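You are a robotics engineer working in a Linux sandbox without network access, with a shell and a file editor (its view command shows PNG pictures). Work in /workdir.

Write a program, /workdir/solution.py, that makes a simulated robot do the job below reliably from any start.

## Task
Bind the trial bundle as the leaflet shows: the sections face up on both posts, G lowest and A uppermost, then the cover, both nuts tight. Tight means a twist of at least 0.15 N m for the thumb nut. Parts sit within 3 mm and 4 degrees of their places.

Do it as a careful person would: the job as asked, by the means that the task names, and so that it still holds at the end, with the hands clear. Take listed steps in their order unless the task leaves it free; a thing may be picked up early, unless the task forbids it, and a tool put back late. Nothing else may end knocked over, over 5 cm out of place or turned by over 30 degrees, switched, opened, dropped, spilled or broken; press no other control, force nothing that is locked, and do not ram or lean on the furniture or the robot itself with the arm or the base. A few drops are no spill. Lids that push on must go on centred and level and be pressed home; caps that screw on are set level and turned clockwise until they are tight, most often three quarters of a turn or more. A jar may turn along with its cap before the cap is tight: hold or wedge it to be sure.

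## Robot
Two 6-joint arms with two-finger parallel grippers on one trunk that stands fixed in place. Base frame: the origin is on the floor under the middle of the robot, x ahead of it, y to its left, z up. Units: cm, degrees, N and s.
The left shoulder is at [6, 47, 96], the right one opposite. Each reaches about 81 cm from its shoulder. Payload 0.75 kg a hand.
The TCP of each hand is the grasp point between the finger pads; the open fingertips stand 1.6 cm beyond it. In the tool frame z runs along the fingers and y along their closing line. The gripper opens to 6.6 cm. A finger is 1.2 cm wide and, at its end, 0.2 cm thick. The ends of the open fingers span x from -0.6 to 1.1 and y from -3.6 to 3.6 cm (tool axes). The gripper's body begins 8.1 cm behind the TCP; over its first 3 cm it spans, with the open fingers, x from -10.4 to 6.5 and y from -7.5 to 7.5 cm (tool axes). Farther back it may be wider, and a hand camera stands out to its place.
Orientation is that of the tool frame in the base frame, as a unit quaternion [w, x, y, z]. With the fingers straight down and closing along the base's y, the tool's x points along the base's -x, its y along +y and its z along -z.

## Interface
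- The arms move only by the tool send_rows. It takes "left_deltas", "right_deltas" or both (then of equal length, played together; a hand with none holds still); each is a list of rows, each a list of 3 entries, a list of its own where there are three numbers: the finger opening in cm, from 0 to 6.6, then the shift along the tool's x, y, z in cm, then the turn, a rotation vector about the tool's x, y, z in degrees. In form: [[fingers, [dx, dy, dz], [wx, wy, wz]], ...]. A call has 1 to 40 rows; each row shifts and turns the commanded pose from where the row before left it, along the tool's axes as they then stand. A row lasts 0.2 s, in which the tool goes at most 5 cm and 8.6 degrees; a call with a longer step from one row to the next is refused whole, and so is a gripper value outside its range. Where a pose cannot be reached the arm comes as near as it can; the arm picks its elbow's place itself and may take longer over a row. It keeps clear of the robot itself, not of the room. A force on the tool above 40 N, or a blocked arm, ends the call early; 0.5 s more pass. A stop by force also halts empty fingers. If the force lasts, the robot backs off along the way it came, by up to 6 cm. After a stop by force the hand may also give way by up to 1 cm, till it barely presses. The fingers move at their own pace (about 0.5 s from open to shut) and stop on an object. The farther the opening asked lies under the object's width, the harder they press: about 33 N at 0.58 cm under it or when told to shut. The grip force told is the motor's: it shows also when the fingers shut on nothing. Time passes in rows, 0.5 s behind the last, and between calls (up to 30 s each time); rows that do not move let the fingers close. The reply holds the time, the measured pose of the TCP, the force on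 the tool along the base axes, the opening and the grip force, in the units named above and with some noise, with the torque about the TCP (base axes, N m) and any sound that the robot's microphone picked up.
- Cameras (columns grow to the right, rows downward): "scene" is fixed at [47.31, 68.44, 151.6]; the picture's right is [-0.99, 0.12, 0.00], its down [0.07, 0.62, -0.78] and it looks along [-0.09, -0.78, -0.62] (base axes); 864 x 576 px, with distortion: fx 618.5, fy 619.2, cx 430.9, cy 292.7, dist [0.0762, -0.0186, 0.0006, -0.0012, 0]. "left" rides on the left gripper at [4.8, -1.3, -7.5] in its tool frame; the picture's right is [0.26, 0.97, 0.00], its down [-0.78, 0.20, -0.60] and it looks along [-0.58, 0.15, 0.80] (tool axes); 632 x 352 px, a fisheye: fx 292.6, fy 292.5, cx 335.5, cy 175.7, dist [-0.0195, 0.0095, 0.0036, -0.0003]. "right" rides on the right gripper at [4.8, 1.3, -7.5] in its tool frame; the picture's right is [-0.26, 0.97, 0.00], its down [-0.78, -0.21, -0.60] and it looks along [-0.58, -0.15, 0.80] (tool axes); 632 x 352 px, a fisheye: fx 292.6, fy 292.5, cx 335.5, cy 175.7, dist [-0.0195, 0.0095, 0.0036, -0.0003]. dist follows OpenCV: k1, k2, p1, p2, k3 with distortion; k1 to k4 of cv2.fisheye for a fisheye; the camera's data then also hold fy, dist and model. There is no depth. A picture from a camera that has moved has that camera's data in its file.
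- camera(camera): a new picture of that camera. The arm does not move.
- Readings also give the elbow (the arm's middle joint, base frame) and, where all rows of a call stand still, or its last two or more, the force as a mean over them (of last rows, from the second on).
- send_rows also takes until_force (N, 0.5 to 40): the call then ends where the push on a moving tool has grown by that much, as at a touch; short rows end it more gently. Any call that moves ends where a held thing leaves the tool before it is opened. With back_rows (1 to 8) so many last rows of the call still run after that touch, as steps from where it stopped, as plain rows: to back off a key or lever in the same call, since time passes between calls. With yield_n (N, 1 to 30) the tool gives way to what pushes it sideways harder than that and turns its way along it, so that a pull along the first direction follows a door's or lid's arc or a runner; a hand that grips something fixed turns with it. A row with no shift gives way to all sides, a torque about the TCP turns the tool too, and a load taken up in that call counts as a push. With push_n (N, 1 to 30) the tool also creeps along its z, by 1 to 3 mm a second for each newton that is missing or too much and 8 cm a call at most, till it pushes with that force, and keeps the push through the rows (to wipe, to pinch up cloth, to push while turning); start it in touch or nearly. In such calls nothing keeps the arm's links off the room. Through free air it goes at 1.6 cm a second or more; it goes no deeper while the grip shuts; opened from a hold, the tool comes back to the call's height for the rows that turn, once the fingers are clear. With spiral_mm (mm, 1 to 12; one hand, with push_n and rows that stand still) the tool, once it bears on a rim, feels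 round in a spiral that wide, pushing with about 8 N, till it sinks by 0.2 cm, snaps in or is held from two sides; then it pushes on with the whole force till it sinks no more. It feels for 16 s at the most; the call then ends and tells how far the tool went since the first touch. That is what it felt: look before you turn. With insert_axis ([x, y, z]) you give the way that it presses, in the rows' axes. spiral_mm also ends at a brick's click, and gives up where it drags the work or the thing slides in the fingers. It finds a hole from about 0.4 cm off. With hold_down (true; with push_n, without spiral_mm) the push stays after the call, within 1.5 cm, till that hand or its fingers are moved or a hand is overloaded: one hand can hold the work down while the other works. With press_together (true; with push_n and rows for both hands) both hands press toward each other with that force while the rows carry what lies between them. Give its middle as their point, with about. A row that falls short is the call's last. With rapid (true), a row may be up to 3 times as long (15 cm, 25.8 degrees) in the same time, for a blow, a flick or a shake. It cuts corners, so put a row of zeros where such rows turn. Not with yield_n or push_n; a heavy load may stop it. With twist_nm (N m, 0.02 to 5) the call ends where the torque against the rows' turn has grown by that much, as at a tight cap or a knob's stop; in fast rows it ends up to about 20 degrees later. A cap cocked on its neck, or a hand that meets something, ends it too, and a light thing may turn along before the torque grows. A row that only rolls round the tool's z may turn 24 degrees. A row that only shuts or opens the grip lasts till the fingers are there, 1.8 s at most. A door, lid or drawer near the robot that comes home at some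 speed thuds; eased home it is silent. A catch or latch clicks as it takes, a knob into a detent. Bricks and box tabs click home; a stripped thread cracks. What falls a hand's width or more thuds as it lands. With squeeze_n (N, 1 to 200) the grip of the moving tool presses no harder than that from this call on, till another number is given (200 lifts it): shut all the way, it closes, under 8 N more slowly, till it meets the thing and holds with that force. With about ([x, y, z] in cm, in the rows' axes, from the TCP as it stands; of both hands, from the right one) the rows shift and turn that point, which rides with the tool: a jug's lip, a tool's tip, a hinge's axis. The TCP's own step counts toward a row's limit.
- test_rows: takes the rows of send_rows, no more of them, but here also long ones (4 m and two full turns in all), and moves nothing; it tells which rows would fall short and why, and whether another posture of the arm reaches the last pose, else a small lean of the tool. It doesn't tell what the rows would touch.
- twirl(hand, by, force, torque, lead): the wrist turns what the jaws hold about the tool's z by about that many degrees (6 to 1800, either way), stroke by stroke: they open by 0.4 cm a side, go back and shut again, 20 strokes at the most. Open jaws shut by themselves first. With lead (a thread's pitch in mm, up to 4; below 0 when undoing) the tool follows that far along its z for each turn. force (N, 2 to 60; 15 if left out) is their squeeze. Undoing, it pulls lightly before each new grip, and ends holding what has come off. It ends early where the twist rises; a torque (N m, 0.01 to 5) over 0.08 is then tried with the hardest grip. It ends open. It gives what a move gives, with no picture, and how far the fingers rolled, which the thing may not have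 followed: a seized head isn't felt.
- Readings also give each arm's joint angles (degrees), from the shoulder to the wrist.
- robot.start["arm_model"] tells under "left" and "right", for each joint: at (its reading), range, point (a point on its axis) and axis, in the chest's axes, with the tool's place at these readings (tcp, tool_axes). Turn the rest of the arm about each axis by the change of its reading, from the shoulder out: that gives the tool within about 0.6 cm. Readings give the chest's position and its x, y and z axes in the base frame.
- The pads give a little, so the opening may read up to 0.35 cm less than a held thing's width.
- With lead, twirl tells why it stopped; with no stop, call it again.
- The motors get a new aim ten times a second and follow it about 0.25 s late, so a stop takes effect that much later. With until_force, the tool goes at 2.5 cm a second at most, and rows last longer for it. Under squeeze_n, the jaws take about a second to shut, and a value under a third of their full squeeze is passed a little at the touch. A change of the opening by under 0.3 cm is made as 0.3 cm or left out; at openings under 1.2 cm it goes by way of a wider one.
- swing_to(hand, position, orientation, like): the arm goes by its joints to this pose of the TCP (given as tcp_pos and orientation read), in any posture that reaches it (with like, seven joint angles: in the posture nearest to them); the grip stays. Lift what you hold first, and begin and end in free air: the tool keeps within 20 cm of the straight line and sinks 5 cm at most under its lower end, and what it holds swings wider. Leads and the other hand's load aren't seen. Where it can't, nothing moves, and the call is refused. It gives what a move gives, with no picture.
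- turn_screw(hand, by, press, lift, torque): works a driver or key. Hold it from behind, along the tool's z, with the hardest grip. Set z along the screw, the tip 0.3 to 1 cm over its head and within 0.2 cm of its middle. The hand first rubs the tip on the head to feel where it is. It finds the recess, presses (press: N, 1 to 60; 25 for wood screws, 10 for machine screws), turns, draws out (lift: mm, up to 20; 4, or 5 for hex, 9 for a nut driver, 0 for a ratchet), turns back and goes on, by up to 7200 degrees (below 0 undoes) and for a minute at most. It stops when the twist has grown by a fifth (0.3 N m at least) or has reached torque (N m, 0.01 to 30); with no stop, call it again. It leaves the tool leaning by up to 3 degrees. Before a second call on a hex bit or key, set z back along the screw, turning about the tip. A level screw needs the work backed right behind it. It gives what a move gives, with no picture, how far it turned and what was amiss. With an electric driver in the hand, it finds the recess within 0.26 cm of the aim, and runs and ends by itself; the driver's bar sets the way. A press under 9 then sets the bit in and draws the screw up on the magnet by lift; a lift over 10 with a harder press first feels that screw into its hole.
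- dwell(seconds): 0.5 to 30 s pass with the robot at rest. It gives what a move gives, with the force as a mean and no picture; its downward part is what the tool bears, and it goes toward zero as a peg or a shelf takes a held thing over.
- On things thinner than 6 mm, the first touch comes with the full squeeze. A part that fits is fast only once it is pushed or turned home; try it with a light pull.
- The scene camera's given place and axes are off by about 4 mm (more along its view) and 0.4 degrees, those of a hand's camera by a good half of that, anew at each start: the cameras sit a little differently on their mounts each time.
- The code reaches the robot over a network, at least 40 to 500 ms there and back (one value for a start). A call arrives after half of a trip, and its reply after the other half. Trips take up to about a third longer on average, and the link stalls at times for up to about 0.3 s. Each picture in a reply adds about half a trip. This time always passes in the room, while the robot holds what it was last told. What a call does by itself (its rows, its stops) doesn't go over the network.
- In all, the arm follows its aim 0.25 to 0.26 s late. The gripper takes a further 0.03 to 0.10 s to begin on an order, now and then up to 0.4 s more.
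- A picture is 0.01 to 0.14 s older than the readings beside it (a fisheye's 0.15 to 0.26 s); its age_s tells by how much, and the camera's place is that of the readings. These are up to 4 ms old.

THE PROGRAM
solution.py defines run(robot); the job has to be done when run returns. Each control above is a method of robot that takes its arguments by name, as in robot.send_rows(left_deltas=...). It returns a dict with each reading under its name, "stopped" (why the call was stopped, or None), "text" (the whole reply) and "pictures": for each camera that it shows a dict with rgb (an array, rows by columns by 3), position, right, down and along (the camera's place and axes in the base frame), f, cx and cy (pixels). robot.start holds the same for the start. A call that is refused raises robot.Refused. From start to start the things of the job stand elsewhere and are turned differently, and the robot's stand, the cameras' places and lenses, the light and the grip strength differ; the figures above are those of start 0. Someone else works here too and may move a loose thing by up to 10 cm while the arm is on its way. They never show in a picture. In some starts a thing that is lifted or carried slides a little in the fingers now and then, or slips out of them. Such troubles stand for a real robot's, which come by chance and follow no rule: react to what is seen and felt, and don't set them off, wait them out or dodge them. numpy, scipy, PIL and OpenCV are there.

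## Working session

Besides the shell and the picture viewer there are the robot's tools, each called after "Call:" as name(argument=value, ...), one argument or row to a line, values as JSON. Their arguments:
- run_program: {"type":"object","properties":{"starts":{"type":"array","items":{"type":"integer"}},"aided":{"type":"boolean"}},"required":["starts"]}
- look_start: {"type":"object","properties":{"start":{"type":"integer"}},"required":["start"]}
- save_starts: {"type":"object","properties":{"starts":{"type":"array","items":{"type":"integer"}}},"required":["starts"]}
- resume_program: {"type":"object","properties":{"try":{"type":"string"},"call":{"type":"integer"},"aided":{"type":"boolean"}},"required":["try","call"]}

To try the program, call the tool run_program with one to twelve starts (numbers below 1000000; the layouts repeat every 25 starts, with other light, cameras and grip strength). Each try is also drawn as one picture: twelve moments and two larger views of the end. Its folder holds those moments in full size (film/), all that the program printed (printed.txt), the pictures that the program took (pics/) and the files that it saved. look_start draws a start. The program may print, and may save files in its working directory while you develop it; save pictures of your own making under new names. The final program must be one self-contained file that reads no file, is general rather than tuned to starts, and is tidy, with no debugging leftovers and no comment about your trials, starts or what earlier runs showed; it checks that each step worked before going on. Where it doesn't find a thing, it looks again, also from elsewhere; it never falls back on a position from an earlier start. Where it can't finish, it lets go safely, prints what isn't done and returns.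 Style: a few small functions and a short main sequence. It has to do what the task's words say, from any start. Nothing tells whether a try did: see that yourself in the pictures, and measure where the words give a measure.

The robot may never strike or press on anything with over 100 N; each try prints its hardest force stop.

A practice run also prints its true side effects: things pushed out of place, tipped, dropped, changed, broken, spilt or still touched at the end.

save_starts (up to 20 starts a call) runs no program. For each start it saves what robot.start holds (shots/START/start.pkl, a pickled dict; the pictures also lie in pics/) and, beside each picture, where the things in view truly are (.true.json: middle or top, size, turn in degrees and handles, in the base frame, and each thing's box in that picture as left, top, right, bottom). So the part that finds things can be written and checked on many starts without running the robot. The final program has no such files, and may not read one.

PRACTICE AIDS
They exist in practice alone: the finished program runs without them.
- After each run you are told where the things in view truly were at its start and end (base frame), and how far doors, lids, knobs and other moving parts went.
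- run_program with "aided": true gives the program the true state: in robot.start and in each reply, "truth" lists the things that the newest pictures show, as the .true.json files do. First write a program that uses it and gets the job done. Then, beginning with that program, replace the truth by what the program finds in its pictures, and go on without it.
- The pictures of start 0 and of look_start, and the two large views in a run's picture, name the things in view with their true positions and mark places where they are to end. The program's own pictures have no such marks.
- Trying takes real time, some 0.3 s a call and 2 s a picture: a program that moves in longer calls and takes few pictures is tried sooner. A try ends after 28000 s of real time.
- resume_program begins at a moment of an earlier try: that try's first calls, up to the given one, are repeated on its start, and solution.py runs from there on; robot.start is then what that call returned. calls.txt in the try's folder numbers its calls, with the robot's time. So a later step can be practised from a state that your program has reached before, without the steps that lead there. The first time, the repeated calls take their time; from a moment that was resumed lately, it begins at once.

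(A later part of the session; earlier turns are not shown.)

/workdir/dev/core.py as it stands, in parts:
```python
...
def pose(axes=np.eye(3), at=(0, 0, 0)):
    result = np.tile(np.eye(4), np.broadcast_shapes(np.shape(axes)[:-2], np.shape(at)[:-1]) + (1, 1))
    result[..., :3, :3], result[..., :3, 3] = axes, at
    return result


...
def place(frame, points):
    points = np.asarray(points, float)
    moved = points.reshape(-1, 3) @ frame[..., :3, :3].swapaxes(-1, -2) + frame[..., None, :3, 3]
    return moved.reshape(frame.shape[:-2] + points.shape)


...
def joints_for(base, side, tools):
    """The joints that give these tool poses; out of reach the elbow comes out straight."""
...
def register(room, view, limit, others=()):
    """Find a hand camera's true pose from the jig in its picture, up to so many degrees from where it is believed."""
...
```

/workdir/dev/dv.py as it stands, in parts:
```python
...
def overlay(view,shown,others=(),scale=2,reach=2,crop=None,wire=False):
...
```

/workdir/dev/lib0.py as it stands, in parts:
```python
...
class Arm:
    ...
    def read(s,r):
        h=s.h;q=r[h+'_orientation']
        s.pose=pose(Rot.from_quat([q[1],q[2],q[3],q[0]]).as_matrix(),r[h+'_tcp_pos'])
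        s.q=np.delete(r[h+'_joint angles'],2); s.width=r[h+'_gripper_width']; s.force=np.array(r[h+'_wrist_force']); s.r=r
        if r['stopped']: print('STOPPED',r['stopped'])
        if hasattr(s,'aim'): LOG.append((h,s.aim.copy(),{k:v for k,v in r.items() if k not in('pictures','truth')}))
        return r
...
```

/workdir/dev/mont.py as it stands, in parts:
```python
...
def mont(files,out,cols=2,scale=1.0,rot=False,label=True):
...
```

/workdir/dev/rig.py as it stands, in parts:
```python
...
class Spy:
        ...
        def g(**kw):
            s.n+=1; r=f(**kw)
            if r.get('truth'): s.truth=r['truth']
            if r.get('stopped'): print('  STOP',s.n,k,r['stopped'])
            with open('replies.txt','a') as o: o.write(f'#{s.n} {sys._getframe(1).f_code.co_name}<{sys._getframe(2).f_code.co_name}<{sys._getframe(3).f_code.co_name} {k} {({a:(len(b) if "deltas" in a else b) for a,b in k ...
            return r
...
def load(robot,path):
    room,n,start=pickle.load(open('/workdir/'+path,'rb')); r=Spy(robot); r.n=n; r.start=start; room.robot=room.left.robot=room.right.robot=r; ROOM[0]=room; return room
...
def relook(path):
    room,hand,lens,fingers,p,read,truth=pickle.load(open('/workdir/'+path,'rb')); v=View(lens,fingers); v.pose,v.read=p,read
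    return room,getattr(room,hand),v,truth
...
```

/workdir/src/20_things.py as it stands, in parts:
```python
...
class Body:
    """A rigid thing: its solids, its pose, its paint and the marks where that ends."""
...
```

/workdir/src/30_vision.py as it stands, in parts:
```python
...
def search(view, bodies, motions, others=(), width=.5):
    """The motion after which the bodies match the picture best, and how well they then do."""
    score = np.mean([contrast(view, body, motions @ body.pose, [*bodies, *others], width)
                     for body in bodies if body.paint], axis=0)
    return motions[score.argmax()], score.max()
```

```bash
cd /workdir; python3 - <<'EOF'
import re,pickle,sys
sys.path.insert(0,'dev')
from rig import *
t=open('runs/017_start2/replies.txt').read().split('#')[1:]
for b in t[:16]:
    h=b.split('\n')[0]; g=lambda k:(re.search(k+r': (.*)',b) or [0,''])[1]
    if 'send' in h: print(h[:60],g('right_tcp_pos'),g('right_joint angles'),g('right_wrist_force'),[l for l in b.split('\n')[1:] if l and not l.startswith(('left','right','chest','clock'))])
room,n,s=pickle.load(open('runs/017_start2/ck_seated.pkl','rb')); print(room.right.lag, joints_for(room.right.shoulder,1,room.right.aim),joints_for(room.right.shoulder,1,room.right.told))
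room,n,s=pickle.load(open('runs/016_start2/ck_over.pkl','rb')); print(room.right.lag, joints_for(room.right.shoulder,1,room.right.aim),joints_for(room.right.shoulder,1,room.right.told),room.right.errors)
EOF
```

```text
455 send<follow<glide send_rows {'right_deltas': 31} [59.37, -23.81, 87.37] [22.2, 55.4, 0.0, 36.1, 3.8, 88.2, -55.5] [-2.9, -1.7, -4.0] []
456 send<follow<glide send_rows {'right_deltas': 1} [59.52, -23.95, 87.51] [22.2, 55.4, 0.0, 35.9, 3.3, 88.2, -55.6] [-15.0, -5.0, -2.4] []
457 send<follow<glide send_rows {'right_deltas': 1} [59.66, -23.85, 87.77] [22.1, 55.7, 0.0, 34.9, 3.5, 88.6, -55.5] [-16.3, -6.0, -1.2] []
458 send<follow<glide send_rows {'right_deltas': 1} [59.71, -23.9, 88.14] [21.9, 55.7, 0.0, 34.2, 4.0, 89.2, -55.5] [-6.6, -2.7, -2.8] []
459 send<follow<glide send_rows {'right_deltas': 1} [59.49, -24.17, 87.37] [21.9, 55.7, 0.0, 35.5, 3.4, 88.7, -55.5] [-1.6, -1.1, -3.0] []
462 send<follow<glide send_rows {'right_deltas': 2} [59.59, -24.1, 87.35] [22.0, 55.4, 0.0, 36.1, 3.5, 87.9, -55.4] [17.7, 5.6, 1.5] []
465 send<follow<glide send_rows {'right_deltas': 2} [59.6, -23.96, 87.04] [22.0, 55.3, 0.0, 37.1, 3.5, 86.8, -55.5] [-6.7, -2.3, 0.6] []
468 send<follow<glide send_rows {'right_deltas': 2} [59.6, -23.93, 86.81] [22.0, 55.6, 0.0, 37.0, 3.7, 86.7, -55.5] [-13.0, -5.4, 0.8] []
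[[ 0.25  2.12  1.52  0.2  -0.55  0.35]
 [-0.12 -0.03  0.95 -0.2  -0.57 -0.19]] [ 21.98  55.74  35.45   3.95  87.02 -55.36] [ 22.02  55.47  37.12   3.72  86.62 -55.59]
[[ 0.13  2.3   1.11  0.36  0.03  0.35]
 [-0.11  0.03  0.03 -0.26 -0.26 -0.08]] [21.48 56.15 29.68  3.67 92.43  3.78] [21.5  56.52 30.22  3.61 92.56  4.08] [ 1.01  0.24 -0.08 -3.48  0.7  -1.26 -0.14  1.14 -0.01 -0.03 -0.02  0.03 -0.01 -0.25  0.37  0.    0.12  0.08]
```

```bash
cd /workdir; cat > dev/t9.py <<'EOF'
from rig import *
ims=[]
for f in 'runs/016_start2/look453.pkl runs/014_start2/look065.pkl'.split()+sorted(glob.glob('runs/014_start2/look0[12]*.pkl'))+sorted(glob.glob('runs/014_start4/look0[12]*.pkl')):
    if not os.path.exists(f): continue
    room,arm,v,_=relook(f)
    e=place(inv(room.jig.pose),v.pose[:3,3])
    if e[2]/norm(e-[-6,0,0])<.72 and register(room,v,10):
        print(f,e); ims.append(overlay(v,[],wire=[Body([box((-12,0),(-9.5,9.5),(-6.2,-1.5))],room.jig.pose)],scale=2.2,crop=(place(room.jig.pose,[-6,0,-2]),260),gamma=.7))
mont(ims[:6],'view/a.jpg',3)
EOF
python3 dev/t9.py
```

```text
runs/014_start2/look010.pkl [-19.39  26.88  27.67]
runs/014_start2/look016.pkl [-35.44   3.52  25.43]
runs/014_start4/look010.pkl [-18.68  22.96  26.65]
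runs/014_start4/look016.pkl [-22.64  22.6   25.  ]
```

View /workdir/view/a.jpg

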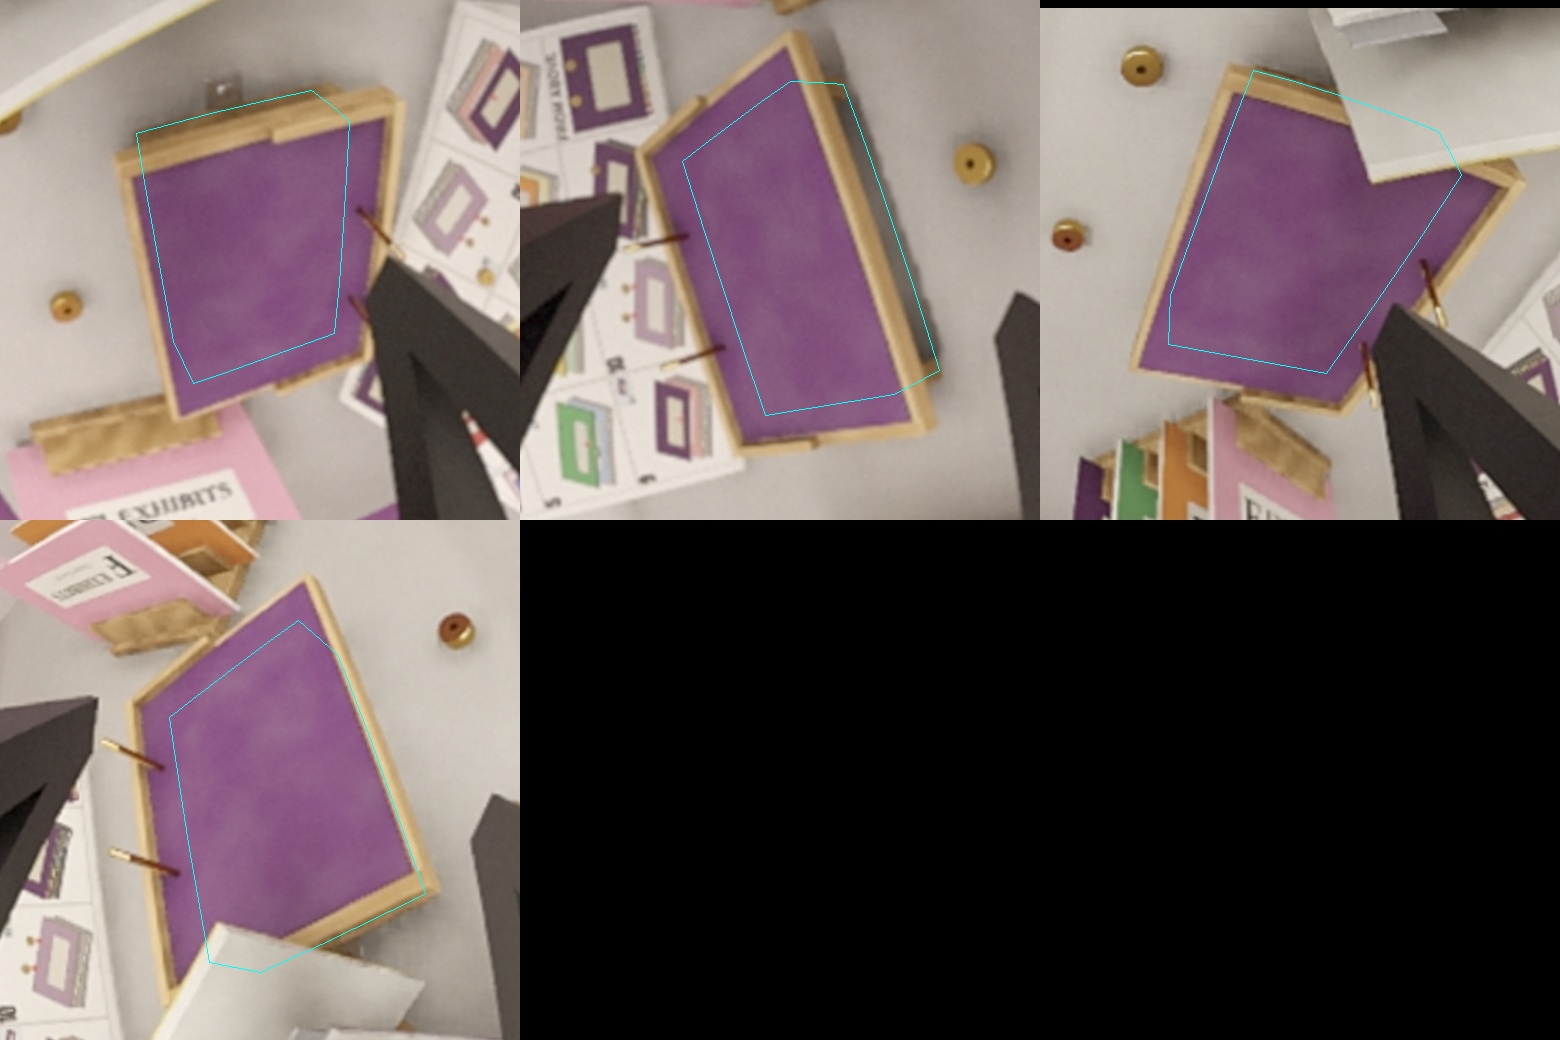

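```bash
cd /workdir; ls; ls src dev runs; wc -l src/*; cat src/00_head.py src/10_space.py src/20_things.py
```

```text
dev
geo2.pkl
pics
runs
shots
solution.py
src
start0
view
dev:
__pycache__
build.sh
cam.py
col2.py
colstat.py
core.py
core_old.py
d2.py
dry.py
dv.py
err1.py
err2.py
feas.py
fing.py
geo1.py
geo2.py
geo3.py
geo4.py
id1.py
kin.py
layouts.py
lib0.py
mont.py
o1.py
rig.py
sheet.py
sol_main.py
t1.py
t2.py
t3.py
t4.py
t5.py
t6.py
t7.py
t8.py
t9.py
topdown.py
truths.py

runs:
002_start1
004_start4
005_start4
006_start4
007_start12
007_start2
007_start4
007_start8
008_start12
008_start2
008_start4
009_start12
009_start4
010_start12
011_start2
012_start2
012_start4
013_start2
013_start4
014_start2
014_start4
015_start2
016_start2
017_start2

src:
00_head.py
10_space.py
20_things.py
30_vision.py
40_arm.py
50_room.py
60_survey.py
70_plates.py
   12 src/00_head.py
   75 src/10_space.py
  105 src/20_things.py
  194 src/30_vision.py
  172 src/40_arm.py
  154 src/50_room.py
  117 src/60_survey.py
  266 src/70_plates.py
 1095 total
"""Bind the trial bundle: seven sections and the cover onto two posts, then both thumb nuts."""
from copy import copy
from itertools import combinations, permutations, product

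import cv2
import numpy as np
from scipy.linalg import block_diag
from scipy.optimize import least_squares, linear_sum_assignment
from scipy.sparse.csgraph import dijkstra
from scipy.spatial import ConvexHull
from scipy.spatial.transform import Rotation

# ---------------------------------------------------------------- poses (4 x 4, cm and degrees)

inv, norm = np.linalg.inv, np.linalg.norm
X, Y, Z = np.eye(3)


def pose(axes=np.eye(3), at=(0, 0, 0)):
    result = np.tile(np.eye(4), np.broadcast_shapes(np.shape(axes)[:-2], np.shape(at)[:-1]) + (1, 1))
    result[..., :3, :3], result[..., :3, 3] = axes, at
    return result


def shift(x=0., y=0., z=0.):
    return pose(at=np.stack(np.broadcast_arrays(x, y, z), -1))


def turn(x=0., y=0., z=0.):
    vector = np.stack(np.broadcast_arrays(x, y, z), -1).astype(float)
    axes = Rotation.from_rotvec(np.nan_to_num(vector).reshape(-1, 3), degrees=True).as_matrix()
    return pose(axes.reshape(vector.shape + (3,)))


def twist(step):
    """A pose as its shift and its rotation vector."""
    return np.concatenate([step[..., :3, 3], Rotation.from_matrix(step[..., :3, :3]).as_rotvec(degrees=True)], -1)


def untwist(six):
    six = np.moveaxis(six, -1, 0)
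    return shift(*six[:3]) @ turn(*six[3:])


def between(start, end, count):
    return start @ untwist(np.linspace(0, twist(inv(start) @ end), count + 1)[1:])


def place(frame, points):
    points = np.asarray(points, float)
    moved = points.reshape(-1, 3) @ frame[..., :3, :3].swapaxes(-1, -2) + frame[..., None, :3, 3]
    return moved.reshape(frame.shape[:-2] + points.shape)


def unit(vectors):
    return vectors / (norm(vectors, axis=-1, keepdims=True) + 1e-12)


def grid(*ranges):
    return np.stack(np.meshgrid(*ranges, indexing="ij"), -1).reshape(-1, len(ranges)).astype(float)


def spread(limit, step):
    return np.arange(-int(limit / step), int(limit / step) + 1) * step


class Solid:
    """The convex hull of some corners, with points along its edges."""

    def __init__(self, corners):
        self.planes = np.unique(ConvexHull(corners).equations.round(5), axis=0)
        on = abs(corners @ self.planes[:, :3].T + self.planes[:, 3]) < .01
        self.points = np.concatenate([corners] + [
            np.linspace(corners[i], corners[j], 2 + int(norm(corners[i] - corners[j]) / 3))[1:-1]
            for i, j in combinations(range(len(corners)), 2) if (on[i] & on[j]).sum() > 1])

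    def hides(self, eye, points):
        outside = self.planes[:, :3] @ eye + self.planes[:, 3] + .02
        rate = (points - eye) @ self.planes[:, :3].T + 1e-12
        cut = -outside / rate
        return np.where(rate < 0, cut, 0).max(-1).clip(0) < np.where(rate > 0, cut, 1).min(-1).clip(None, 1)


def box(xs, ys, zs):
    return Solid(grid(xs, ys, zs))


# ---------------------------------------------------------------- the things' shapes

TABLE, BOARD = 74., 80.2  # heights of the table and of the back board's face
POSTS, POST_TOP = np.array([[0., -4., 0.], [0., 4., 0.]]), 5.25
NUT_RADIUS, NUT_HEIGHT = 1.15, 1.3
STACK = [  # from below: name, paint, thickness, place of the tab
    ("section G", "grey", .4, -9), ("section F", "pink", .6, -6), ("section E", "blue", .6, -3),
    ("section D", "green", .6, 0), ("section C", "yellow", .7, 3), ("section B", "orange", .4, 6),
    ("section A", "red", .5, 9), ("cover", "purple", .2, None)]


def edge(start, end, outward, facing=Z, beyond=(0, 0, 0), spacing=.4):
    """Marks along a line where paint ends. Each holds its point, the line's way, the way out of the paint,
    the painted face's normal and that of a face beyond which has the same paint."""
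    start, end = np.array(start, float), np.array(end, float)
    count = max(1, int(norm(end - start) / spacing))
    points = start + (end - start) * (np.arange(count)[:, None] + .5) / count
    return np.array([[point, unit(end - start), outward, facing, beyond] for point in points])


def window(xs, ys):
    """Marks round a rectangle that is left out of the paint."""
    return np.concatenate([edge((x, ys[0] + .3, 0), (x, ys[1] - .3, 0), side * X) for x, side in zip(xs, (1, -1))] +
                          [edge((xs[0] + .3, y, 0), (xs[1] - .3, y, 0), side * Y) for y, side in zip(ys, (1, -1))])


def ring(centre, radius, sign, count=12):
    ways = turn(z=np.arange(count) * 360 / count)[:, :3, 0]
    return np.array([[centre + radius * way, np.cross(Z, way), sign * way, Z, 0 * Z] for way in ways])


def box_edges(*spans):
    """Marks on the long edges of a painted box, once for either face that meets there."""
    axes, marks = np.eye(3), []
    for (i, j, k), a, b in product(permutations(range(3)), (0, 1), (0, 1)):
        start, end = np.zeros(3), np.zeros(3)
        start[[i, j, k]] = spans[i][a], spans[j][b], spans[k][0]
        end[[i, j, k]] = spans[i][a], spans[j][b], spans[k][1]
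        if norm(end - start) > .5:
            marks.append(edge(start, end, (2 * a - 1) * axes[i], (2 * b - 1) * axes[j], (2 * a - 1) * axes[i]))
    return np.concatenate(marks)


class Body:
    """A rigid thing: its solids, its pose, its paint and the marks where that ends."""

    def __init__(self, solids, frame=np.eye(4), paint=None, marks=np.zeros((0, 5, 3))):
        self.solids, self.pose, self.paint, self.marks = solids, frame, paint, marks

    def marks_for(self, eye):
        """The marks that show from a point given in the body's frame."""
        sight = unit(eye - self.marks[:, 0])
        return self.marks[((sight * self.marks[:, 3]).sum(-1) > .08) & ((sight * self.marks[:, 4]).sum(-1) <= .08)]


class Plate(Body):
    """A section or a board. The origin is on its face between the holes; x runs from the tab edge to the holes."""

    def __init__(self, name, paint, thickness, tab, label=True):
        self.name, self.thickness = name, thickness
        self.front, self.back, side, sheet = (-13.9, 1.5, 10.8, .2) if tab is None else (-13.6, 1.2, 10.5, .08)
        spans = (self.front, self.back), (-side, side)
        solids, marks = [box(*spans, (-thickness, 0))], [box_edges(*spans, (-sheet, 0))]
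        if tab is not None:
            solids.append(box((self.front - 1.4, self.front + .1), (tab - 1.5, tab + 1.5), (-sheet - .1, .1)))
        if label:
            marks += [window((-11, -5) if tab is None else (-10.72, -5.71), (-7, 7))]
            marks += [ring(hole, .32, -1) for hole in POSTS]
        super().__init__(solids, paint=paint, marks=np.concatenate(marks))

    def marks_for(self, eye):
        marks = super().marks_for(eye)
        return marks[unit(eye - marks[:, 0])[:, 2] > .1]


class Round(Body):
    """Upright brass cylinders, known by their outline against whatever lies behind them."""

    def __init__(self, centres, radius, bottom, top):
        self.centres, self.radius, self.bottom, self.top = centres, radius, bottom, top
        rim = ring(0, .9 * radius, 1, 6)[:, 0]
        super().__init__([Solid(np.r_[centre + rim + bottom * Z, centre + rim + top * Z]) for centre in centres])

    def marks_for(self, eye):
        marks = []
        for centre in self.centres:
            side = unit(np.cross(Z, eye - centre))
            for way in side, -side:
                foot = centre + self.radius * way
                marks.append(edge(foot + self.bottom * Z, foot + self.top * Z, way, spacing=.2))
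            for height in self.bottom, self.top:
                rim = ring(centre + height * Z, self.radius, 1, 12 + int(20 * self.radius))
                near = ((eye - rim[:, 0]) * rim[:, 2]).sum(-1) > 0
                marks.append(rim[near != ((eye[2] > height) == (height == self.top))])
        return np.concatenate(marks)


def wooden_jig():
    """The jig's platform, lip and fences. The origin is between the posts, on the back board."""
    spans = [((-14.39, 2.36), (-11.67, 11.67), (-1.48, -.28)), ((-14.42, -14.), (-11.2, 11.2), (-.28, .05)),
             ((1.63, 2.35), (-11.68, 11.68), (-.28, .7)), ((-6.13, 1.63), (10.93, 11.68), (-.28, .7)),
             ((-6.13, 1.63), (-11.68, -10.93), (-.28, .7))]
    return Body([box(*span) for span in spans], paint="wood", marks=np.concatenate([box_edges(*s) for s in spans]))
```

```bash
cd /workdir; cat src/30_vision.py src/40_arm.py
```

```text
# ---------------------------------------------------------------- pictures

PAINTS = {  # each in shade and in light, against the table's grey
    "white": [(1., 1., 1.), (1.3, 1.3, 1.3)], "grey": [(.58, .58, .57), (.75, .75, .74)],
    "black": [(.15, .15, .15), (.33, .33, .33)], "wood": [(.5, .37, .22), (.95, .77, .48), (1.2, 1.06, .84)],
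    "purple": [(.27, .14, .28), (.55, .32, .58), (.72, .5, .78)], "red": [(.74, .26, .24), (1., .45, .42)],
    "orange": [(.95, .58, .23), (1.25, .88, .48)], "yellow": [(.85, .7, .26), (1.2, 1.1, .5)],
    "green": [(.42, .7, .4), (.65, .97, .68)], "blue": [(.28, .43, .64), (.5, .72, 1.)],
    "pink": [(1.05, .76, .88), (1.25, 1.03, 1.18)]}


def tint(rgb):
    """Colours as two chroma values and a lightness that counts for little."""
    light = rgb.mean(-1) + .06
    return np.stack([(rgb[..., 0] - rgb[..., 1]) / light,
                     .6 * (rgb[..., 0] + rgb[..., 1] - 2 * rgb[..., 2]) / light, .3 * np.log(light)], -1)


def sample(image, pixels):
    flat = np.nan_to_num(pixels).reshape(-1, pixels.shape[-2], 2).clip(-9, 9999).astype(np.float32)
    parts = [cv2.remap(image, flat[i:i + 30000], None, cv2.INTER_LINEAR, borderMode=cv2.BORDER_REPLICATE)
             for i in range(0, len(flat), 30000)]
    return np.concatenate(parts).reshape(pixels.shape[:-1] + image.shape[2:])


class View:
    """A picture, its lens, and the pose of its camera."""

    def __init__(self, picture, fingers=()):
        axes = np.array([picture["right"], picture["down"], picture["along"]]).T
        self.pose = pose(Rotation.from_matrix(axes).as_matrix(), picture["position"])
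        self.lens, self.fingers = picture, fingers
        rgb = picture["rgb"].astype(np.float32) + 1
        red, green, blue = rgb[::4, ::4].reshape(-1, 3).T
        plain = (abs((red + blue) / green - 2) < .16) & (abs(blue / red - .88) < .2) & (green > 90)
        self.rgb = rgb / np.median(np.c_[red, green, blue][plain], axis=0) if plain.sum() > 50 else rgb / 170
        self.tint = tint(cv2.GaussianBlur(self.rgb, (0, 0), .7))
        self.paints, self.shares = dict(PAINTS), {}

    def project(self, points):
        x, y, z = np.moveaxis(place(inv(self.pose), points), -1, 0)
        k = self.lens["dist"]
        if self.lens["model"] == "fisheye":
            radius = np.hypot(x, y) + 1e-9
            angle = np.arctan2(radius, z).clip(None, 1.5)
            scale = angle * np.polyval([*k[3::-1], 1], angle ** 2) / radius
            u, v = x * scale, y * scale
        else:
            x, y = (x / z.clip(1e-3)).clip(-1.5, 1.5), (y / z.clip(1e-3)).clip(-1.5, 1.5)
            r2 = x * x + y * y
            scale = np.polyval([k[4], k[1], k[0], 1], r2)
            u = x * scale + 2 * k[2] * x * y + k[3] * (r2 + 2 * x * x)
            v = y * scale + 2 * k[3] * x * y + k[2] * (r2 + 2 * y * y)
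        return np.stack([self.lens["f"] * u + self.lens["cx"], self.lens["fy"] * v + self.lens["cy"]], -1)

    def holds(self, pixels):
        size = np.array(self.rgb.shape[1::-1])
        inside = ((pixels > 4) & (pixels < size - 5)).all(-1)
        if self.lens["model"] == "fisheye":
            inside &= norm(pixels - [self.lens["cx"], self.lens["cy"]], axis=-1) < 1.05 * self.lens["f"]
        return inside

    def clear(self, points, bodies):
        """Which points these bodies don't hide."""
        clear = np.ones(len(points), bool)
        for body in bodies:
            back = inv(body.pose)
            eye, local = place(back, self.pose[:3, 3]), place(back, points)
            for solid in body.solids:
                clear[clear] = ~solid.hides(eye, local[clear])
        return clear

    def sees(self, points, bodies):
        return self.holds(self.project(points)) & self.clear(points, [*bodies, Body(self.fingers, self.pose)])

    def adapt(self, plate, bodies):
        """Add a plate's paint and its label's white, as the light falls on them here, to the known shades."""
        face = grid(np.arange(-13, 1), spread(9, 1.5), [.05])
        on_label = (abs(face[:, 0] + 8.2) < 2.5) & (abs(face[:, 1]) < 7)
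        for paint, part in (plate.paint, ~on_label), ("white", on_label):
            points = place(plate.pose, face[part])
            points = points[self.sees(points, [plate, *bodies])]
            if len(points) > 12:
                shade = np.median(sample(self.rgb, self.project(points)), axis=0)
                self.paints[paint], self.shares = [*self.paints[paint], shade], {}

    def marks(self, body, bodies):
        """The body's marks in sight: their points, their pixels and the way out of the paint in the picture."""
        marks = body.marks_for(place(inv(body.pose), self.pose[:3, 3]))
        marks = marks[self.sees(place(body.pose, marks[:, 0]), bodies)]
        pixels, along, outward = (self.project(place(body.pose, marks[:, 0] + step))
                                  for step in (0, .05 * marks[:, 1], .05 * marks[:, 2]))
        normal = unit(along - pixels)[:, ::-1] * [1, -1]
        return place(body.pose, marks[:, 0]), pixels, normal * np.sign(((outward - pixels) * normal).sum(-1))[:, None]

    def share(self, paint):
        """For each pixel, how likely it is to show that paint."""
        if not self.shares:
            odds = {name: sum((.003 + cv2.transform(np.square(self.tint - shade), np.ones((1, 3)))) ** -2
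                              for shade in tint(np.float32(shades))) for name, shades in self.paints.items()}
            total = sum(odds.values())
            self.shares = {name: (value / total).astype(np.float32) for name, value in odds.items()}
        return self.shares[paint]


def crossings(view, body, bodies, reach):
    """Where the picture shows the body's paint end, near each mark: points, normals, misses in pixels, weights."""
    points, pixels, normal = view.marks(body, bodies)
    if not len(points):
        return points, normal, np.zeros(0), np.zeros(0)
    steps = np.arange(-reach - 2, reach + 2.1, .5)
    line = pixels[:, None] + normal[:, None] * steps[:, None]
    rgb = np.mean([sample(view.rgb, line + side * normal[:, None, ::-1] * [1, -1]) for side in (-1, 0, 1)], axis=0)
    if body.paint:
        share = sample(view.share(body.paint), line)
    else:
        share = (norm(rgb - rgb[:, -2:-1], axis=-1) / .25).clip(0, 1)
    slope = norm(rgb[:, 2:] - rgb[:, :-2], axis=-1)
    peak = (slope[:, 3:-3] >= slope[:, 2:-4]) & (slope[:, 3:-3] >= slope[:, 4:-2])
    score = peak * (slope[:, 3:-3] / .06).clip(0, 1) * (share[:, :-8] - share[:, 8:]).clip(0)
    best = (score / (1 + (steps[4:-4] / reach) ** 2)).argmax(1)
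    rows = np.arange(len(best))
    window = slope[rows[:, None], best[:, None] + np.arange(1, 6)]
    window = (window - .5 * window[:, 2:3]).clip(0) + 1e-9
    miss = steps[best + 4] + window @ np.linspace(-1, 1, 5) / window.sum(1)
    return points, normal, miss, (score[rows, best] / .4).clip(0, 1) * (score[rows, best] > .1)


def leverage(view, points, normal, frame):
    """Pixels along the normals that the points go for each cm and degree that they move with the frame."""
    pixels = view.project(points)
    push = np.stack([((view.project(points + .01 * axis) - pixels) * normal).sum(-1) / .01
                     for axis in frame[:3, :3].T], -1)
    return np.c_[push, np.radians(np.cross(place(inv(frame), points), push))]


def within(shifts, turns, pivot=(0, 0, 0)):
    """How firmly a pose is believed that may be off by so many cm and degrees, at and about a point of its own."""
    rows = np.eye(6)
    rows[:3, 3:] = np.radians(np.cross(pivot, np.eye(3)))
    rows /= np.r_[np.ones(3) * shifts, np.ones(3) * turns][:, None]
    return rows.T @ rows


def fit(view, shown, free, others=(), reaches=(10, 10, 8, 6, 4, 3, 2, 2)):
    """Move what is free (bodies or the view, each with how firmly its pose is believed) till the shown bodies'
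    marks lie on the picture's edges. Gives, for each shown body, how many marks met an edge and how many it shows."""
    expected, trust = [thing.pose for thing in free], block_diag(*free.values())
    for reach in reaches:
        matrix, met = trust.copy(), []
        vector = trust @ np.concatenate([twist(inv(thing.pose) @ first) for thing, first in zip(free, expected)])
        for body in shown:
            points, normal, miss, weight = crossings(view, body, [*shown, *others], reach)
            met.append([np.sum((weight > 0) & (abs(miss) < 1.2)), len(miss)])
            weight = .3 * weight / (1 + (4 * miss / reach) ** 2) * (2 / reach) ** 2
            rows = np.hstack([leverage(view, points, normal, thing.pose) * ((thing is body) - (thing is view))
                              for thing in free])
            matrix += rows.T @ (rows * weight[:, None])
            vector += rows.T @ (miss * weight)
        covariance = inv(matrix)
        for i, (thing, step) in enumerate(zip(free, (covariance @ vector).reshape(-1, 6))):
            thing.pose, thing.scatter = thing.pose @ untwist(step), covariance[6 * i:6 * i + 6, 6 * i:6 * i + 6]
    return np.array(met)


def matched(met, least, share=.5):
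    found, shown = met.reshape(-1, 2).sum(0)
    return found >= max(least, share * shown)


def contrast(view, body, frames, others, width, count=50):
    """For the body at each of these poses near its own: how well its paint ends where its marks are."""
    marks = body.marks_for(place(inv(body.pose), view.pose[:3, 3]))
    marks = marks[view.clear(place(body.pose, marks[:, 0]), others)]
    marks = marks[::len(marks) // count + 1]
    if not len(marks):
        return np.zeros(len(frames))
    inner, outer = (view.project(place(frames, marks[:, 0] + side * marks[:, 2])) for side in (-width, width))
    share = view.share(body.paint)
    return ((sample(share, inner) - sample(share, outer)) * view.holds(outer)).mean(-1)


def about(frame, *ranges):
    """Motions in the room: each combination of these shifts (x, y, z) and turns (x, y, z) in the frame's axes."""
    return frame @ untwist(grid(*ranges)) @ inv(frame)


def search(view, bodies, motions, others=(), width=.5):
    """The motion after which the bodies match the picture best, and how well they then do."""
    score = np.mean([contrast(view, body, motions @ body.pose, [*bodies, *others], width)
                     for body in bodies if body.paint], axis=0)
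    return motions[score.argmax()], score.max()


# ---------------------------------------------------------------- the arms

UPPER_ARM, FOREARM, HAND = (5.955, 30.), 30., 20.
LOWEST, HIGHEST = np.array([-120, -70, 16, -171, 12, -171]), np.array([120, 67, 165, 171, 116, 171])
# How far friction and sag leave each joint from its aim, going down and going up.
LAG = np.array([[.17, 2.3, .8, .17, .2, .2], [-.2, .12, -.25, -.15, -.3, -.15]])
# The doubt about each joint's zero, about the shoulder's pose and about the camera's mount.
ARM_DOUBT = np.array([2.5, 1.5, 1.5, 4, 2, 3, .6, .6, .15, .1, .1, .4, .2, .2, .2, .25, .25, .25])
FINGER = np.concatenate([grid((-.6, .9), (0, .3), [1.6]), grid((-1.2, 1.75), (0, 2.9), [-2.6]),
                         grid((-1.8, 2.1), (0, 3.6), [-4.2]), grid((-2, 2.3), (0, 3.6), [-8.1])])
LINKS = [[box((-2.5, 8), (-3.5, 3.5), (8, 33))], [box((0, 32), (-3.2, 3.2), (-3, 3))],
         [box((-2.6, 2.6), (-7.5, 7.5), (-12, -8.1)), box((-3.3, 3.3), (-3.3, 3.3), (-21, -12)),
          box((-11, -3), (-2.6, 2.6), (-15, -8.5)), box((2.6, 6.5), (-2.6, 2.6), (-10, -6.5))]]


class Unfinished(Exception):
    """A step that can't be done."""


def links(base, side, joints):
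    """The poses of the upper arm, the forearm and the tool."""
    waist, shoulder, elbow, roll, bend, spin = np.moveaxis(joints, -1, 0)
    upper = base @ turn(z=side * waist) @ turn(y=shoulder)
    fore = upper @ shift(UPPER_ARM[0], 0, UPPER_ARM[1]) @ turn(y=elbow - 90) @ turn(x=side * roll)
    return upper, fore, fore @ shift(FOREARM) @ turn(y=bend + 90) @ turn(z=side * spin) @ shift(z=HAND)


def joints_for(base, side, tools):
    """The joints that give these tool poses; out of reach the elbow comes out straight."""
    tools = inv(base) @ tools
    x, y, z = np.moveaxis(tools[..., :3, 3] - HAND * tools[..., :3, 2], -1, 0)
    upper, crook = np.hypot(*UPPER_ARM), np.arctan2(*UPPER_ARM)
    reach = norm([x, y, z], axis=0)
    at_shoulder = np.arccos(np.clip((upper ** 2 + reach ** 2 - FOREARM ** 2) / (2 * upper * reach), -1, 1))
    at_elbow = np.arccos(np.clip((reach ** 2 - upper ** 2 - FOREARM ** 2) / (2 * upper * FOREARM), -1, 1))
    waist, shoulder, elbow = np.degrees([np.arctan2(y, x), np.arctan2(np.hypot(x, y), z) - at_shoulder - crook,
                                         at_elbow + crook])
    rest = inv(turn(z=waist) @ turn(y=shoulder + elbow - 90)) @ tools @ turn(y=-90)
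    roll, bend, spin = np.degrees([np.arctan2(rest[..., 1, 0], -rest[..., 2, 0]), np.arccos(rest[..., 0, 0].clip(-1, 1)),
                                   np.arctan2(rest[..., 0, 1], rest[..., 0, 2])])
    return np.stack([side * waist, shoulder, elbow, side * roll, bend, side * spin], -1)


class Arm:
    """One arm. Its joints and its tool pose are the true ones, as far as its camera has shown the readings' errors."""

    def __init__(self, robot, hand):
        self.robot, self.hand, self.side = robot, hand, 1 if hand == "right" else -1
        model, chest = robot.start["arm_model"][hand], np.round(robot.start["chest position"], 1)
        self.shoulder = shift(*(chest + model["point"][1]))
        self.errors, self.sightings, self.lag = np.zeros(18), [], LAG.copy()
        self.held, self.in_hand, self.opening = None, np.eye(4), 6.6
        self.take_in(robot.start)
        self.aim, self.mount = self.told, inv(self.told) @ View(robot.start["pictures"][hand]).pose

    def take_in(self, reply):
        w, *xyz = reply[self.hand + "_orientation"]
        self.told = pose(Rotation.from_quat([*xyz, w]).as_matrix(), reply[self.hand + "_tcp_pos"])
        self.width, self.reply = reply[self.hand + "_gripper_width"], reply
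        if self.held:
            self.held.pose = self.tool @ self.in_hand

    @property
    def joints(self):
        return joints_for(self.shoulder, self.side, self.told) + self.errors[:6]

    @property
    def tool(self):
        return self.links(self.joints)[2]

    def links(self, joints):
        return links(self.shoulder @ untwist(self.errors[6:12]), self.side, joints)

    def solve(self, tools):
        return joints_for(self.shoulder @ untwist(self.errors[6:12]), self.side, tools)

    def strain(self, joints):
        """A cost that grows toward the joints' limits and is infinite beyond them."""
        room = np.minimum(joints - self.errors[:6] - LOWEST, HIGHEST - joints + self.errors[:6])
        return np.where(room > 0, np.exp(-room.clip(0) / 8), np.inf).sum(-1)

    def camera(self, read, errors):
        tool = links(self.shoulder @ untwist(errors[6:12]), self.side, read + errors[:6])[2]
        return tool @ self.mount @ untwist(errors[12:])

    def fingers(self, width):
        return [FINGER * [1, sign, 1] + sign * width / 2 * Y for sign in (-1, 1)]

    def bodies(self):
        upper, fore, tool = self.links(self.joints)
        return [Body(LINKS[0], upper), Body(LINKS[1], fore),
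                Body(LINKS[2] + [Solid(finger) for finger in self.fingers(self.width)], tool)]

    def view(self, reply):
        return View(reply["pictures"][self.hand], [Solid(place(inv(self.mount), f)) for f in self.fingers(self.width)])

    def look(self):
        """A new picture from the hand's camera, at the pose where that is believed to be."""
        self.take_in(self.robot.dwell(seconds=.5))
        view = self.view(self.robot.camera(camera=self.hand))
        view.read = joints_for(self.shoulder, self.side, view.pose @ inv(self.mount))
        view.pose = self.camera(view.read, self.errors)
        return view

    def calibrate(self, view):
        """Fit the readings' errors to all pictures whose true pose was found."""
        scatter = view.scatter + np.diag(np.repeat([.06, .12], 3) ** 2)
        self.sightings.append((view.read, inv(view.pose), inv(np.linalg.cholesky(scatter))))
        read, back, weight = map(np.array, zip(*self.sightings))

        def misses(errors):
            miss = weight @ twist(back @ self.camera(read, errors))[..., None]
            return np.r_[miss.ravel(), errors / ARM_DOUBT]

        self.errors = least_squares(misses, self.errors, loss="soft_l1", f_scale=2, max_nfev=12).x

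    def resume(self):
        """Make the commanded pose known, at the start and after a call that moved by itself."""
        self.aim = links(self.shoulder, self.side, self.joints - self.errors[:6] - self.lag.mean(0))[2]
        x, y, z, w = Rotation.from_matrix(self.aim[:3, :3]).as_quat().tolist()
        self.take_in(self.robot.swing_to(hand=self.hand, position=self.aim[:3, 3].tolist(), orientation=[w, x, y, z]))

    def send(self, steps, **options):
        for first in range(0, len(steps), 40):
            rows = [[float(self.opening), step[:3].tolist(), step[3:].tolist()] for step in steps[first:first + 40]]
            self.take_in(self.robot.send_rows(**{self.hand + "_deltas": rows}, **options))
            if self.reply["stopped"]:
                self.resume()
                return False
        return True

    def grip(self, opening, squeeze=200):
        if opening != self.opening:
            self.opening = opening
            self.send(np.zeros((2, 6)), squeeze_n=squeeze)

    def follow(self, path, pace=1., free=True):
        """Drive the joints through a path, each aimed past its goal by its lag. Free moves refine the lags."""
        path = np.vstack([self.joints, path])
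        fine = np.vstack([path[:1]] + [np.linspace(a, b, 2 + int(abs(b - a).max() / 2))[1:] for a, b in zip(path, path[1:])])
        tools = self.links(fine)[2]
        steps = twist(inv(tools[:-1]) @ tools[1:])
        clock = np.r_[0, np.maximum(norm(steps[:, :3], axis=1) / 3.5, norm(steps[:, 3:], axis=1) / 6.5).cumsum() / pace]
        ticks = np.linspace(0, clock[-1], 2 + int(clock[-1]))
        marks = np.array([np.interp(ticks, clock, column) for column in fine.T]).T
        way, steps = np.zeros(6), []
        for before, mark in zip(marks, marks[1:]):
            way = (way + (mark - before) / .1).clip(-1, 1)
            lag = (self.lag * [1 - way, 1 + way]).sum(0) / 2
            aim = links(self.shoulder, self.side, mark - self.errors[:6] - lag)[2]
            step = twist(inv(self.aim) @ aim)
            poses = np.r_[[self.aim], between(self.aim, aim, 1 + int(max(norm(step[:3]) / 4.9, norm(step[3:]) / 8.5)))]
            steps.extend(twist(inv(poses[:-1]) @ poses[1:]))
            self.aim = aim
        went = self.send(steps)
        if went and free:
            self.lag += .6 * (self.joints - path[-1]).clip(-1, 1) * [way == -1, way == 1]
            self.lag = self.lag.clip(LAG - 1.2, LAG + 1.2)
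        return went

    def glide(self, tool, pace=.5, free=True):
        """Move the tool straight to a pose."""
        step = twist(inv(self.tool) @ tool)
        path = self.solve(between(self.tool, tool, 1 + int(norm(step[:3]) + norm(step[3:]) / 3)))
        return self.follow(path, pace, free)

    def settle(self, tool, tolerance=.1, point=(0, 0, 0), tries=4):
        for _ in range(tries):
            if norm(place(self.tool, point) - place(tool, point)) > tolerance:
                self.glide(tool)
```

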